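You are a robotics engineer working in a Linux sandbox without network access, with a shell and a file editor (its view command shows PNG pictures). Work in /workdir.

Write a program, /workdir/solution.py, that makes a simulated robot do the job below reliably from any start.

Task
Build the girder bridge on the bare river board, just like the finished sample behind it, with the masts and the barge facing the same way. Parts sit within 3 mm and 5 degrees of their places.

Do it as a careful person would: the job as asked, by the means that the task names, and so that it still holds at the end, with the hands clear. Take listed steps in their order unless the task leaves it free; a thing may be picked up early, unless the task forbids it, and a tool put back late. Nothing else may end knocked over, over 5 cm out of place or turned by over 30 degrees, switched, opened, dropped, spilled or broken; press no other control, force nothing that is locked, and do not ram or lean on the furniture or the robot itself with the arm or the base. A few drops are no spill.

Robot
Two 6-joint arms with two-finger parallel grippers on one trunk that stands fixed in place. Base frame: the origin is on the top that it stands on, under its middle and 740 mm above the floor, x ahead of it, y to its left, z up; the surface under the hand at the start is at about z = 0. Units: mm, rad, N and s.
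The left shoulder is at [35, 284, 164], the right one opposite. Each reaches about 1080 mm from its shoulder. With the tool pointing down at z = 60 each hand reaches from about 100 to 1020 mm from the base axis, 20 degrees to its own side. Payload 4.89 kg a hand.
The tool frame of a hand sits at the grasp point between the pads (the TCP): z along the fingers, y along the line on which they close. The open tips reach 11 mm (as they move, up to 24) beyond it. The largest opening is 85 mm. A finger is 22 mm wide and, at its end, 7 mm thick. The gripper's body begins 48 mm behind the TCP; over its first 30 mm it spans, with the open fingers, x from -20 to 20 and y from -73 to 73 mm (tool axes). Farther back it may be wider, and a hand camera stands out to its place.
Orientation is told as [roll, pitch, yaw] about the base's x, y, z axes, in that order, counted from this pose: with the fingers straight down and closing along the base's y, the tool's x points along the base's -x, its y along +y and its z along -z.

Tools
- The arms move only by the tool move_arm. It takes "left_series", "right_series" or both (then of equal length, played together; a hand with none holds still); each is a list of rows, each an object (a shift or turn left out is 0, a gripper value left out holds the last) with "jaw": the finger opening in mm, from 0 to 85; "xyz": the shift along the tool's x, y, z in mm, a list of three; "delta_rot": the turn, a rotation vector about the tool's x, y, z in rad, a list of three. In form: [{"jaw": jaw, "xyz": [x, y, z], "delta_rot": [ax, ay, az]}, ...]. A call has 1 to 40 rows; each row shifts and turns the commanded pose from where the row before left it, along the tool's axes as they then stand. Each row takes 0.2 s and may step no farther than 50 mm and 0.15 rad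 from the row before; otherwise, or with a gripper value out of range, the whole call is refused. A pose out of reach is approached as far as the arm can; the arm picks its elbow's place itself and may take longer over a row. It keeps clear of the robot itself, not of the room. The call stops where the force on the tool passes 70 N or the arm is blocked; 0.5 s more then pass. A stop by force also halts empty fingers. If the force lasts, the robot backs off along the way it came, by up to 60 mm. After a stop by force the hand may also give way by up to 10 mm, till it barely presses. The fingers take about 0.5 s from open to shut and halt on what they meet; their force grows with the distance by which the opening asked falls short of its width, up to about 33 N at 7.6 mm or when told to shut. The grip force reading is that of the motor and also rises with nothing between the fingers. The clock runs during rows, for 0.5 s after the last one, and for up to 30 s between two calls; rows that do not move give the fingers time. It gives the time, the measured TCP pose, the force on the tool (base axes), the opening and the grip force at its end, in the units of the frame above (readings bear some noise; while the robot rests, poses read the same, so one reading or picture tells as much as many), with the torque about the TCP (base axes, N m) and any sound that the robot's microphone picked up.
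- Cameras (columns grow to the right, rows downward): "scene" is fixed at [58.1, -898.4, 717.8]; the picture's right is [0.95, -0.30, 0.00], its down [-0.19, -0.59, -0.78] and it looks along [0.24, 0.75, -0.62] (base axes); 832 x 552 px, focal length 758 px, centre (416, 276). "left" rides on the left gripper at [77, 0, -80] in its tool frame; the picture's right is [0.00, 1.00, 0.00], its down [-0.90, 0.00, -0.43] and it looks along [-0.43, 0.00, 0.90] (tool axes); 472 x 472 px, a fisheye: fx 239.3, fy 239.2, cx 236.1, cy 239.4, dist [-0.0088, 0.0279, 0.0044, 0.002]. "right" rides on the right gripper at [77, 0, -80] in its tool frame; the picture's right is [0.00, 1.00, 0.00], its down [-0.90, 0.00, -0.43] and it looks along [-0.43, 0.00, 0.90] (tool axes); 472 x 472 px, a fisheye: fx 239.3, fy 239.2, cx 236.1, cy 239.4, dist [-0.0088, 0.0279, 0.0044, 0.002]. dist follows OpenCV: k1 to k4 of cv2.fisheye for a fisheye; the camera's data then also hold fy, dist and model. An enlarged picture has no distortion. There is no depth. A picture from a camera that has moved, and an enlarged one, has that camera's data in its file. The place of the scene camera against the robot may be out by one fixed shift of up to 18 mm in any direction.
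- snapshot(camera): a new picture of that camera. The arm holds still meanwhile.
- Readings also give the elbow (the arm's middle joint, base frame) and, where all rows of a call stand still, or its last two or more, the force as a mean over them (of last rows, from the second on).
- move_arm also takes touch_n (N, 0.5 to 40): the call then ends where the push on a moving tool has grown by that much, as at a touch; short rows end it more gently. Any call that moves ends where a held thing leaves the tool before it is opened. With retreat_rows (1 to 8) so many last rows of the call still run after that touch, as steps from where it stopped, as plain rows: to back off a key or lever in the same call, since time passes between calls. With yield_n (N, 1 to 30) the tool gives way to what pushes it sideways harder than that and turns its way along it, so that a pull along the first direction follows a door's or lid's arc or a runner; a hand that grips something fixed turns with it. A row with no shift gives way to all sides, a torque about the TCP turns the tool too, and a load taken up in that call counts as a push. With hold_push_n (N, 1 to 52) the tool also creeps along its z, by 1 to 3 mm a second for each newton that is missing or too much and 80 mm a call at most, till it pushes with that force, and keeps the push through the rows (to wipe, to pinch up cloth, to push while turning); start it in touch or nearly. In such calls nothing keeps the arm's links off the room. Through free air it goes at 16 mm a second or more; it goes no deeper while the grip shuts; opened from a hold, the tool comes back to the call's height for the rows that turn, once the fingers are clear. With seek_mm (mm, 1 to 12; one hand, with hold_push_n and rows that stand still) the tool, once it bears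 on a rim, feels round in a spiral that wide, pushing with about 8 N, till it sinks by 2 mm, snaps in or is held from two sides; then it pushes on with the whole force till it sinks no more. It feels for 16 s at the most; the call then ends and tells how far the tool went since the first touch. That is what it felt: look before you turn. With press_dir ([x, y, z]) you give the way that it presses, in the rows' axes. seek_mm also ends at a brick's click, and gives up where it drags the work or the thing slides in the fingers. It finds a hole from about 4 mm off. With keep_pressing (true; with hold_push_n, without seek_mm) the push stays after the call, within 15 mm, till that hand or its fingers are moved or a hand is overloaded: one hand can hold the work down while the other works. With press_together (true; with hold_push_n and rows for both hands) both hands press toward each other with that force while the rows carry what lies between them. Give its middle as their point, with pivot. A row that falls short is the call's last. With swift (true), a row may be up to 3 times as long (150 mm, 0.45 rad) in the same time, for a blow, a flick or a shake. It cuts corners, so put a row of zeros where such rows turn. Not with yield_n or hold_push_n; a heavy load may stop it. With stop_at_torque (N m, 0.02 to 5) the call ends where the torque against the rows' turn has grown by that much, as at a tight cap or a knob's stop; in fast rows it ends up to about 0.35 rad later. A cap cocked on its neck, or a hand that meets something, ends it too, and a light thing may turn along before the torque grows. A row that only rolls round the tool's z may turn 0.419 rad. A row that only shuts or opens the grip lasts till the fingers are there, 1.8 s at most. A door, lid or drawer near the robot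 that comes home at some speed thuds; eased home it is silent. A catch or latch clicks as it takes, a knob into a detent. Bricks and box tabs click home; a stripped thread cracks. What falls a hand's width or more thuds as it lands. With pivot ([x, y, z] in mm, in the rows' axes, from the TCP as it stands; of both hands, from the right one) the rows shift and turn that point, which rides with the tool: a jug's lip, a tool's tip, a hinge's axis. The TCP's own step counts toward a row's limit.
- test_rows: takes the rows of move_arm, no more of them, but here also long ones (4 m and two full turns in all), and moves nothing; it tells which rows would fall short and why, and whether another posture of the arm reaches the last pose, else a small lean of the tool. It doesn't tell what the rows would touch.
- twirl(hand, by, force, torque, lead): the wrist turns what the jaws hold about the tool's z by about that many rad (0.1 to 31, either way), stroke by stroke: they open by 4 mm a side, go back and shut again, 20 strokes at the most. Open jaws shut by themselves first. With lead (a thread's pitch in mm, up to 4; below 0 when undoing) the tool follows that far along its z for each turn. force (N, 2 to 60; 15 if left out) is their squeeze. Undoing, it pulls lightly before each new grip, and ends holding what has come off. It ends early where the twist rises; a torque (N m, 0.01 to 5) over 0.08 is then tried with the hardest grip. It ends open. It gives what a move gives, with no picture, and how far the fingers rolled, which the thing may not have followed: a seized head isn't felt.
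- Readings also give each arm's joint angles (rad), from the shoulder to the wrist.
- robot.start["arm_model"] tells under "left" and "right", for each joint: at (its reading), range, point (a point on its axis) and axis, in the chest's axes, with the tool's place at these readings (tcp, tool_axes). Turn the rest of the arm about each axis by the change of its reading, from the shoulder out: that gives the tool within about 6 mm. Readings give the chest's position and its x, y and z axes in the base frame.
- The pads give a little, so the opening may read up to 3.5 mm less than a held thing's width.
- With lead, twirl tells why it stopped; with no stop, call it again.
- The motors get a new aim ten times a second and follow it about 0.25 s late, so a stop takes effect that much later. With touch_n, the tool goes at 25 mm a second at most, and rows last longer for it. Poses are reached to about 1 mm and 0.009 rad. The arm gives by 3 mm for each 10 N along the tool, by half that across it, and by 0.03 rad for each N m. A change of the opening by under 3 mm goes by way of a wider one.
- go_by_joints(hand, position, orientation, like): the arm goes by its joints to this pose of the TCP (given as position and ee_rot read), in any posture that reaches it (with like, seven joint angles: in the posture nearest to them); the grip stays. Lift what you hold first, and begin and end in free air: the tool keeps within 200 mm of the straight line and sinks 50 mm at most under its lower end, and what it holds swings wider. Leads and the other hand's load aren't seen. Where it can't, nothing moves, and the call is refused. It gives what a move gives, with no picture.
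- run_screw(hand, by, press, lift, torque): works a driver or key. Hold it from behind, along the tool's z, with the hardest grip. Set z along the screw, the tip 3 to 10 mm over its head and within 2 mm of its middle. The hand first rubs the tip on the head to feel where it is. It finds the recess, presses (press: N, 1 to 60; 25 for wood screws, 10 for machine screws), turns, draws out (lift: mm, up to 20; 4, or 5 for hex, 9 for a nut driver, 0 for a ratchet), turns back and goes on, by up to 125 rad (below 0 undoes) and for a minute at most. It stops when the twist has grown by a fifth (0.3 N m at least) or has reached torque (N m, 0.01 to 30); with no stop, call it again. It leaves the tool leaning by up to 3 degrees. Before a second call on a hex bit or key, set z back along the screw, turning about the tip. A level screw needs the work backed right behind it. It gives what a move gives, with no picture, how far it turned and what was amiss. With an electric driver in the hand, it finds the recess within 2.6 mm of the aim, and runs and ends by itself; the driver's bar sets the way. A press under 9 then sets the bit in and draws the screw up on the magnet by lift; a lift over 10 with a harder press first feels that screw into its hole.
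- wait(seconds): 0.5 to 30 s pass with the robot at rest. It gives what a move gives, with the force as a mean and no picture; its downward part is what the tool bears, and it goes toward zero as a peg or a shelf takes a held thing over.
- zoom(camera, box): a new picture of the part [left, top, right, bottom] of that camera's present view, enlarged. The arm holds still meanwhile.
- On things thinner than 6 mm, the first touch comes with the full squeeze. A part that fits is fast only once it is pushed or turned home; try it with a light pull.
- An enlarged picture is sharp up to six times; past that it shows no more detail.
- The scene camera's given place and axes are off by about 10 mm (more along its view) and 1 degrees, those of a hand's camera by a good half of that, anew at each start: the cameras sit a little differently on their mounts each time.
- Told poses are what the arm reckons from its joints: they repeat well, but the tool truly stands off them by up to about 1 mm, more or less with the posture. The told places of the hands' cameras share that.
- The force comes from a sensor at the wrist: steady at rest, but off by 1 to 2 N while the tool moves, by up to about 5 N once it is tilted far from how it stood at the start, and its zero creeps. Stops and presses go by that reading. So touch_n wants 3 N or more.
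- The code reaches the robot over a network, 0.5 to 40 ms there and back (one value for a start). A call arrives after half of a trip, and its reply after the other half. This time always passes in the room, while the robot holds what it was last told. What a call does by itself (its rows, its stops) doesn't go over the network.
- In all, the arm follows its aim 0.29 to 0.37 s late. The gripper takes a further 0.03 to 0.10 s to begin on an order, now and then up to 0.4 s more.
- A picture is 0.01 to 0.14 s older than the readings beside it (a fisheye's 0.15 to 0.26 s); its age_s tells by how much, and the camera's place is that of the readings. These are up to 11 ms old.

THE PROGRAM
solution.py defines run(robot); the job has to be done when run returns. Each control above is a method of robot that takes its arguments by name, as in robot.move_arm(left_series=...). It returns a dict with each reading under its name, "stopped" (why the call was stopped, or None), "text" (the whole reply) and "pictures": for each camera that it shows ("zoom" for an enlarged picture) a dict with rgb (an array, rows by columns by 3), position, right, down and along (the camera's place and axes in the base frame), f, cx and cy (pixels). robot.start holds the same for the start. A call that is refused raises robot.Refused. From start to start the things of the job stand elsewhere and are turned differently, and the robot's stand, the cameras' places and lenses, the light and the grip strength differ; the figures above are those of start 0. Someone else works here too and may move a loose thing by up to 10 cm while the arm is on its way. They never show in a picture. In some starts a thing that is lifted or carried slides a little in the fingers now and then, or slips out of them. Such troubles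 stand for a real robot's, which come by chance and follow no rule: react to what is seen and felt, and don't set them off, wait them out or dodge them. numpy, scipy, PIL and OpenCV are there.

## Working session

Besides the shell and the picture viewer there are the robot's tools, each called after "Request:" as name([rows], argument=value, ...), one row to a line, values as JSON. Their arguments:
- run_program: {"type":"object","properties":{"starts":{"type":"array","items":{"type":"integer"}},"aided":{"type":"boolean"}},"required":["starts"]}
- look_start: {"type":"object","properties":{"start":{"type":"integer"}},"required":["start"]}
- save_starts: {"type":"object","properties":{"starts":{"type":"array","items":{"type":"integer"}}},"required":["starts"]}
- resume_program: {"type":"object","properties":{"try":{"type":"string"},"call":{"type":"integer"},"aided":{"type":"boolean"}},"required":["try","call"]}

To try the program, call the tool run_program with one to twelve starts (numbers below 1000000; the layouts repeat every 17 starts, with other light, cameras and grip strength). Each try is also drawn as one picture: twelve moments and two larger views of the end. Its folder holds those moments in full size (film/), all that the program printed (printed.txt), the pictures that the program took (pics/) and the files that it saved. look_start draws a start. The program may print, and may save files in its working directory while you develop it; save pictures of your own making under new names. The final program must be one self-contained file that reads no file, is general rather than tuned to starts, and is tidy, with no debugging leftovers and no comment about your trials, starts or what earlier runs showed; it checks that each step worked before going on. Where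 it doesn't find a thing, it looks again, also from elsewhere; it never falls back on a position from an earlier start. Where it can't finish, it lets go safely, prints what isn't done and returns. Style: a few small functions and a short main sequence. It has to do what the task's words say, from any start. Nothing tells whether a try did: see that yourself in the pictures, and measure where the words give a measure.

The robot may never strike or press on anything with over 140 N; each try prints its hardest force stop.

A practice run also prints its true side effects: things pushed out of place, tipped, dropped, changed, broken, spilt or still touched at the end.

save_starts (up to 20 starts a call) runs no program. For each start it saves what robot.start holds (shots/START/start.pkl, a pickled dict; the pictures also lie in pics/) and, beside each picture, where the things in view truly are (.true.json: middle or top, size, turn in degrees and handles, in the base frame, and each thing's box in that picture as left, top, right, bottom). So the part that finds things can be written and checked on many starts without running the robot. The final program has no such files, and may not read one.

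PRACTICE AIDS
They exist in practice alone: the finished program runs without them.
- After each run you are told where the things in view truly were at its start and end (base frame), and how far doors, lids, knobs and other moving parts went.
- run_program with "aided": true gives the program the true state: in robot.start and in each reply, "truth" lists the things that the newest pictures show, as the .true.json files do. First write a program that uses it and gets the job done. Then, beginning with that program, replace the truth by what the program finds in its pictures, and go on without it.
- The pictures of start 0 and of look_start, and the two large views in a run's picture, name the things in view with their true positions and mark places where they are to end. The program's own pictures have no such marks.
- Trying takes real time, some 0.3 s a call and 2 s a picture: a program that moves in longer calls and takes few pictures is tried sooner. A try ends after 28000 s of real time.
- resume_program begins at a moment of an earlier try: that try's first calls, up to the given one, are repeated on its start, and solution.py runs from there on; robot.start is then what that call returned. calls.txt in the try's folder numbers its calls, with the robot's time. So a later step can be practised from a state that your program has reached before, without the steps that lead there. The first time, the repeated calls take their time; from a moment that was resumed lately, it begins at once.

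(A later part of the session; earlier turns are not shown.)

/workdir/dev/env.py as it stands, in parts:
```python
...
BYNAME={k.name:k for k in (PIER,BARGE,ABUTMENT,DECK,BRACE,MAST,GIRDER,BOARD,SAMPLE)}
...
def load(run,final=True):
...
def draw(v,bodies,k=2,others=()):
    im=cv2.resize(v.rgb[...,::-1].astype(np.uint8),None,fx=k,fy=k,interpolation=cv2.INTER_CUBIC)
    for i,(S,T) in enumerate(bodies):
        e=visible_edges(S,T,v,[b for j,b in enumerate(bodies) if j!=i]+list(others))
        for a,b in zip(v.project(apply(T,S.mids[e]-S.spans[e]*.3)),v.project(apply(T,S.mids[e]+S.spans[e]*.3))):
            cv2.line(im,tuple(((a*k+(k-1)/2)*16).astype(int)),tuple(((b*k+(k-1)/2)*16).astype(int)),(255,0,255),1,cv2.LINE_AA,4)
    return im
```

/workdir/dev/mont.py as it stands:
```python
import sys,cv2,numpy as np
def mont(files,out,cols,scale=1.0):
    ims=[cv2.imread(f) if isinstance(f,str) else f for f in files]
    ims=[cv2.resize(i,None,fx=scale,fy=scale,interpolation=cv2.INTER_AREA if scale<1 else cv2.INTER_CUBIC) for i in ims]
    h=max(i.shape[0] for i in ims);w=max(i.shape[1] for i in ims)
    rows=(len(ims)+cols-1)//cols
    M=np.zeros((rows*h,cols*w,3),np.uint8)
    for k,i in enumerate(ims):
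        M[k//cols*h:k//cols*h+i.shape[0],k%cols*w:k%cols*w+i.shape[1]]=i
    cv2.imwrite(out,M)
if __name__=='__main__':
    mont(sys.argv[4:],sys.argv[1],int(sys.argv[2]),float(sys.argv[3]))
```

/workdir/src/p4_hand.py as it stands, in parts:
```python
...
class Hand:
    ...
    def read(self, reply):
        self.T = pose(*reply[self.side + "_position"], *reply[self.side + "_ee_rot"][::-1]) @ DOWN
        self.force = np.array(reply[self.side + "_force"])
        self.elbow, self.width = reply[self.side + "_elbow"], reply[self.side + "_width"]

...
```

```bash
cd /workdir; n=$(grep -n "has left the fingers" runs/030_start86/log.txt | head -1 | cut -d: -f1); sed -n "$((n-20)),$((n+14))p" runs/030_start86/log.txt | cut -c1-200; grep -n -E "^ *(34[67][0-9]|348[0-9]) " runs/030_start92/calls.txt | head -40; cat dev/hooks.py | head -80
```

```text
[c749 v179 2103s]   check girder 1 0.92 [ 0.22  0.55  0.01 -0.05]
[c749 v179 2103s] pick girder right (235.9,-267.9,0.0,-97.5) cost 1 lean 0.0
[c756 v181 2116s]   found (236.0,-267.7,0.0,-97.6) 0.94
[c759 v182 2119s]   remeasure girder (235.9,-267.9,0.2,-97.5) 0.96
[c759 v182 2120s]   remeasure girder (236.0,-267.7,0.1,-97.5) 0.94
[c764 v182 2129s]   grip [-0.12 -0.29  0.09  0.09 -0.   -0.45] 6.8 [-0.6 -1.2  0. ]
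[c764 v182 2135s]   bridge (328.6,-0.9,0.6,-90.2) 0.93
[c764 v182 2136s]   remeasure deck (335.4,75.0,56.3,90.1) 0.98
[c768 v183 2159s]   load [ 0.01  0.05 19.08  0.22  0.02  0.09] 0.75 13.12
[c768 v183 2160s]   load [ 0.53  0.02 18.17  0.09  0.15  0.16] 0.75 12.77
[c768 v183 2161s]   load [ 0.19  0.04 19.03  0.18 -0.17  0.11] 0.76 13.47
[c768 v183 2162s]   load [  3.19   0.06  14.17   0.35 -11.42   0.06] 0.9 18.61
[c770 v184 2170s]   load [ 0.    0.14 -1.3   0.18 -0.03  0.03] 0.83 14.82
[c770 v184 2171s]   load [ 0.08  0.14 -1.38  0.18 -0.07  0.03] 0.84 14.94
[c770 v184 2171s]   load [ 0.16  0.14 -1.45  0.18 -0.12  0.03] 0.84 15.21
[c770 v184 2172s]   load [-1.99  0.22 -1.27  0.33  4.1   0.07] 0.86 16.95
[c770 v184 2175s]   bridge (328.7,-0.8,0.6,-90.2) 0.92
[c770 v184 2175s]   remeasure deck (335.4,75.2,56.2,90.1) 0.97
[c771 v184 2182s]   settled [ 0.3  -0.85 11.05 -0.26 -0.11 -0.15] [-0.9 -1.7  0.1]
[c772 v184 2193s]   down [ 0.68 -0.8  -5.32 -0.26 -0.39 -0.15] [-1.1 -2.3  6.6] False
[c772 v184 2193s] TROUBLE the girder has left the fingers or meets nothing
[c775 v184 2203s]   aside (210.0,119.2,0.0,-90.0)
[c778 v185 2216s]   load [ 0.01  0.07  1.31 -0.13  0.09 -0.04] 0.9 19.13
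[c778 v185 2217s]   load [ 0.07  0.07  1.21 -0.13  0.09 -0.04] 0.9 19.22
[c778 v185 2217s]   load [ 0.37  0.31 -5.47  0.21 -0.1   0.01] 0.94 20.82
[c778 v185 2218s]   load [-0.19  0.07  1.42 -0.13  0.25 -0.04] 0.93 20.68
[c780 v185 2223s]   settled [ 0.16 -0.38 10.55  0.11 -0.09  0.  ] [-0.7 -1.5  0.4]
[c781 v185 2228s]   down [ 0.24 -0.03 -6.44 -0.   -0.55  0.04] [-0.3 -1.4  4.7] False
[c816 v193 2312s]   bridge (328.8,-0.6,0.1,-90.0) 0.85
[c816 v193 2313s]   check abutment 2 0.91 [ 0.35  0.08 -0.27 -0.25]
[c816 v193 2313s]   check abutment 2 0.95 [ 0.17 -0.38 -0.17 -0.12]
[c816 v193 2313s]   check barge 4 0.85 [-0.03 -0.34  0.17 -0.07]
[c816 v193 2314s]   check deck 3 0.95 [-0.01 -0.06 -0.15 -0.34]
[c816 v193 2315s]   check girder 4 0.86 [ 0.16 -0.31 -0.02  0.09]
[c816 v193 2315s]   check girder 5 0.86 [ 0.33 -0.34 -0.07 -0.12]
3460:3460 6871.8 s move_arm
3461:3461 6871.8 s zoom
3462:3462 6872.5 s test_rows
3463:3463 6874.3 s move_arm
3464:3464 6874.3 s zoom
3465:3465 6876.4 s move_arm
3466:3466 6879.0 s move_arm
3467:3467 6880.4 s move_arm
3468:3468 6881.9 s move_arm
3469:3469 6883.3 s move_arm
3470:3470 6884.8 s move_arm
3471:3471 6888.5 s test_rows
3472:3472 6897.1 s move_arm
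3473:3473 6900.3 s move_arm
3474:3474 6900.4 s zoom
3475:3475 6908.9 s move_arm
3476:3476 6908.9 s zoom
3477:3477 6925.6 s move_arm
3478:3478 6927.0 s move_arm
3479:3479 6932.0 s move_arm
3480:3480 6933.0 s wait
3481:3481 6934.0 s wait
3482:3482 6934.9 s test_rows
3483:3483 6935.4 s test_rows
3484:3484 6940.8 s move_arm
3485:3485 6940.8 s zoom
3486:3486 6949.0 s move_arm
3487:3487 6950.4 s move_arm
3488:3488 6951.9 s move_arm
3489:3489 6953.3 s move_arm


# ---- dev hooks
import pickle as _pk, time as _tm, sys as _sys, base64 as _b64
np.set_printoptions(suppress=True, precision=2, linewidth=200)
_LOG, _EV, _CALLS, _CK, _T0 = [], [], [0], {}, _tm.time()
_KINDS = {k.name: k for k in (PIER, BARGE, ABUTMENT, DECK, BRACE, MAST, GIRDER, BOARD, SAMPLE)}
def note(*a):
    with open('log.txt', 'a') as f:
        print(f'[c{_CALLS[0]} v{len(_LOG)} {_tm.time() - _T0:.0f}s]', *[round(float(x), 2) if isinstance(x, (float, np.floating)) else x for x in a], file=f)
def show(T):
    return f"({T[0,3]:.1f},{T[1,3]:.1f},{T[2,3]:.1f},{np.degrees(yaw_of(T)):.1f}" + (f" up {T[2,:3].round(2)})" if T[2,2] < .999 else ")")
def dd(T):
    return untwist(T) * [1, 1, 1, 57.3, 57.3, 57.3]
class _Proxy:
    def __init__(self, robot): self._r, self.start, self.Refused = robot, robot.start, robot.Refused
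    def __getattr__(self, name):
        def call(**kw):
            _CALLS[0] += 1
            reply = getattr(self._r, name)(**kw)
            text = reply.get('text', '')
            if name == 'test_rows' and 'fall short' in text: note('  >> test', text[:400].replace('\n', ' '))
            elif name != 'test_rows' and name != 'zoom':
                if 'seek_mm' in kw: note('  >> seek', text[:500].replace('\n', ' '))
                for line in text.split('\n'):
                    if any(w in line.lower() for w in ('sound', 'thud', 'click')) or (reply.get('stopped') and reply['stopped'] in line and 'as much as was asked' not in line):
                        note('  >>', line[:260], reply.get('time_s'))
            return reply
        return call
_B = [None]
def _known():
    b = _B[0]
    return [(p.kind.name, p.T) for p in [b.board, b.sample, *b.trimmings, *b.places, *b.loose] if p.T is not None]
_look = Hand.look
def _logged_look(self, points):
    v = _look(self, points)
    who = [_sys._getframe(i).f_code.co_name for i in (1, 2)]
    _LOG.append(dict(side=self.side, f=v.f, centre=v.centre, tool=v.tool, width=self.width, mount=self.mount.copy(), known=[(k, T) for k, T in _known()], who=who[1] if who[0] == 'views' else who[0],
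                     past=[(self.load.kind.name, v.blocking[-1][1])] if self.load else []))
    _pk.dump(_LOG, open('views.pkl', 'wb'))
    return v
Hand.look = _logged_look
_init = Bench.__init__
_RESUME = None
def _bench_init(self, robot):
    robot = _Proxy(robot)
    if _RESUME:
        S = _pk.loads(_b64.b64decode(_RESUME)); now = robot._r.wait(seconds=0.5); _CALLS[0] = S['call'] + 1
        for side in S['start']['pictures']: S['start']['pictures'][side]['rgb'] = np.zeros((472, 1))
        robot.start = S['start']
    _init(self, robot); _B[0] = self
    if _RESUME:
        for h, m in zip(self.hands, S['mounts']): h.mount = m; h.read(now)
        self.board.T, self.sample.T, self.back, self.active = S['board'], S['sample'], S['back'], self.hands[S['active']]
        for p, (T, seat) in zip(self.places, S['places']): p.T, p.seat = T, seat
        self.loose = [Part(_KINDS[n], T) for n, T in S['loose']]
        self.trimmings = [Part(_KINDS[n], T) for n, T in S.get('trimmings', [])]
Bench.__init__ = _bench_init
def checkpoint(b):
    st = {k: v for k, v in b.hands[0].robot.start.items() if k not in ('pictures', 'text', 'truth')}
    st['pictures'] = {s: {k: v for k, v in b.hands[0].robot.start['pictures'][s].items() if k != 'rgb'} for s in ('left', 'right')}
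    _CK[_CALLS[0]] = _pk.dumps(dict(call=_CALLS[0], start=st, mounts=[h.mount for h in b.hands], board=b.board.T, sample=b.sample.T, back=b.back, active=b.hands.index(b.active),
        places=[(p.T, p.seat) for p in b.places], loose=[(p.kind.name, p.T) for p in b.loose], trimmings=[(p.kind.name, p.T) for p in b.trimmings]))
    _pk.dump(_CK, open('checkpoints.pkl', 'wb'))
    note('checkpoint')
```

```bash
cd /workdir; cat > /tmp/vl.py <<'EOF'
import sys
exec(open('/workdir/dev/env.py').read())
ims=[];cache={}
for a in sys.argv[1:]:
    run,i=a.split(':');V=cache.setdefault(run,None) or load(run)[0];cache[run]=V
    v=V[int(i)];past=[(BYNAME[n].shape,T) for n,T in v.log['past']];v.blocking=v.blocking[:2]
    for im in (draw(v,[],k=1),draw(v,past,k=1)):
        im=cv2.resize(im,(480,int(480*im.shape[0]/im.shape[1])));cv2.putText(im,a,(5,20),0,.6,(0,0,255),2);ims.append(im)
H=max(i.shape[0] for i in ims);ims=[cv2.copyMakeBorder(i,0,H-i.shape[0],0,0,0) for i in ims]
while len(ims)%4: ims.append(ims[0]*0)
cv2.imwrite('/tmp/v.png',np.vstack([np.hstack(ims[i:i+4]) for i in range(0,len(ims),4)]))
EOF
python /tmp/vl.py 030_start86:182 030_start86:183 030_start92:957 030_start92:958 030_start95:203 030_start95:204 030_start92:528 030_start92:959
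```

```text
(no output)
```

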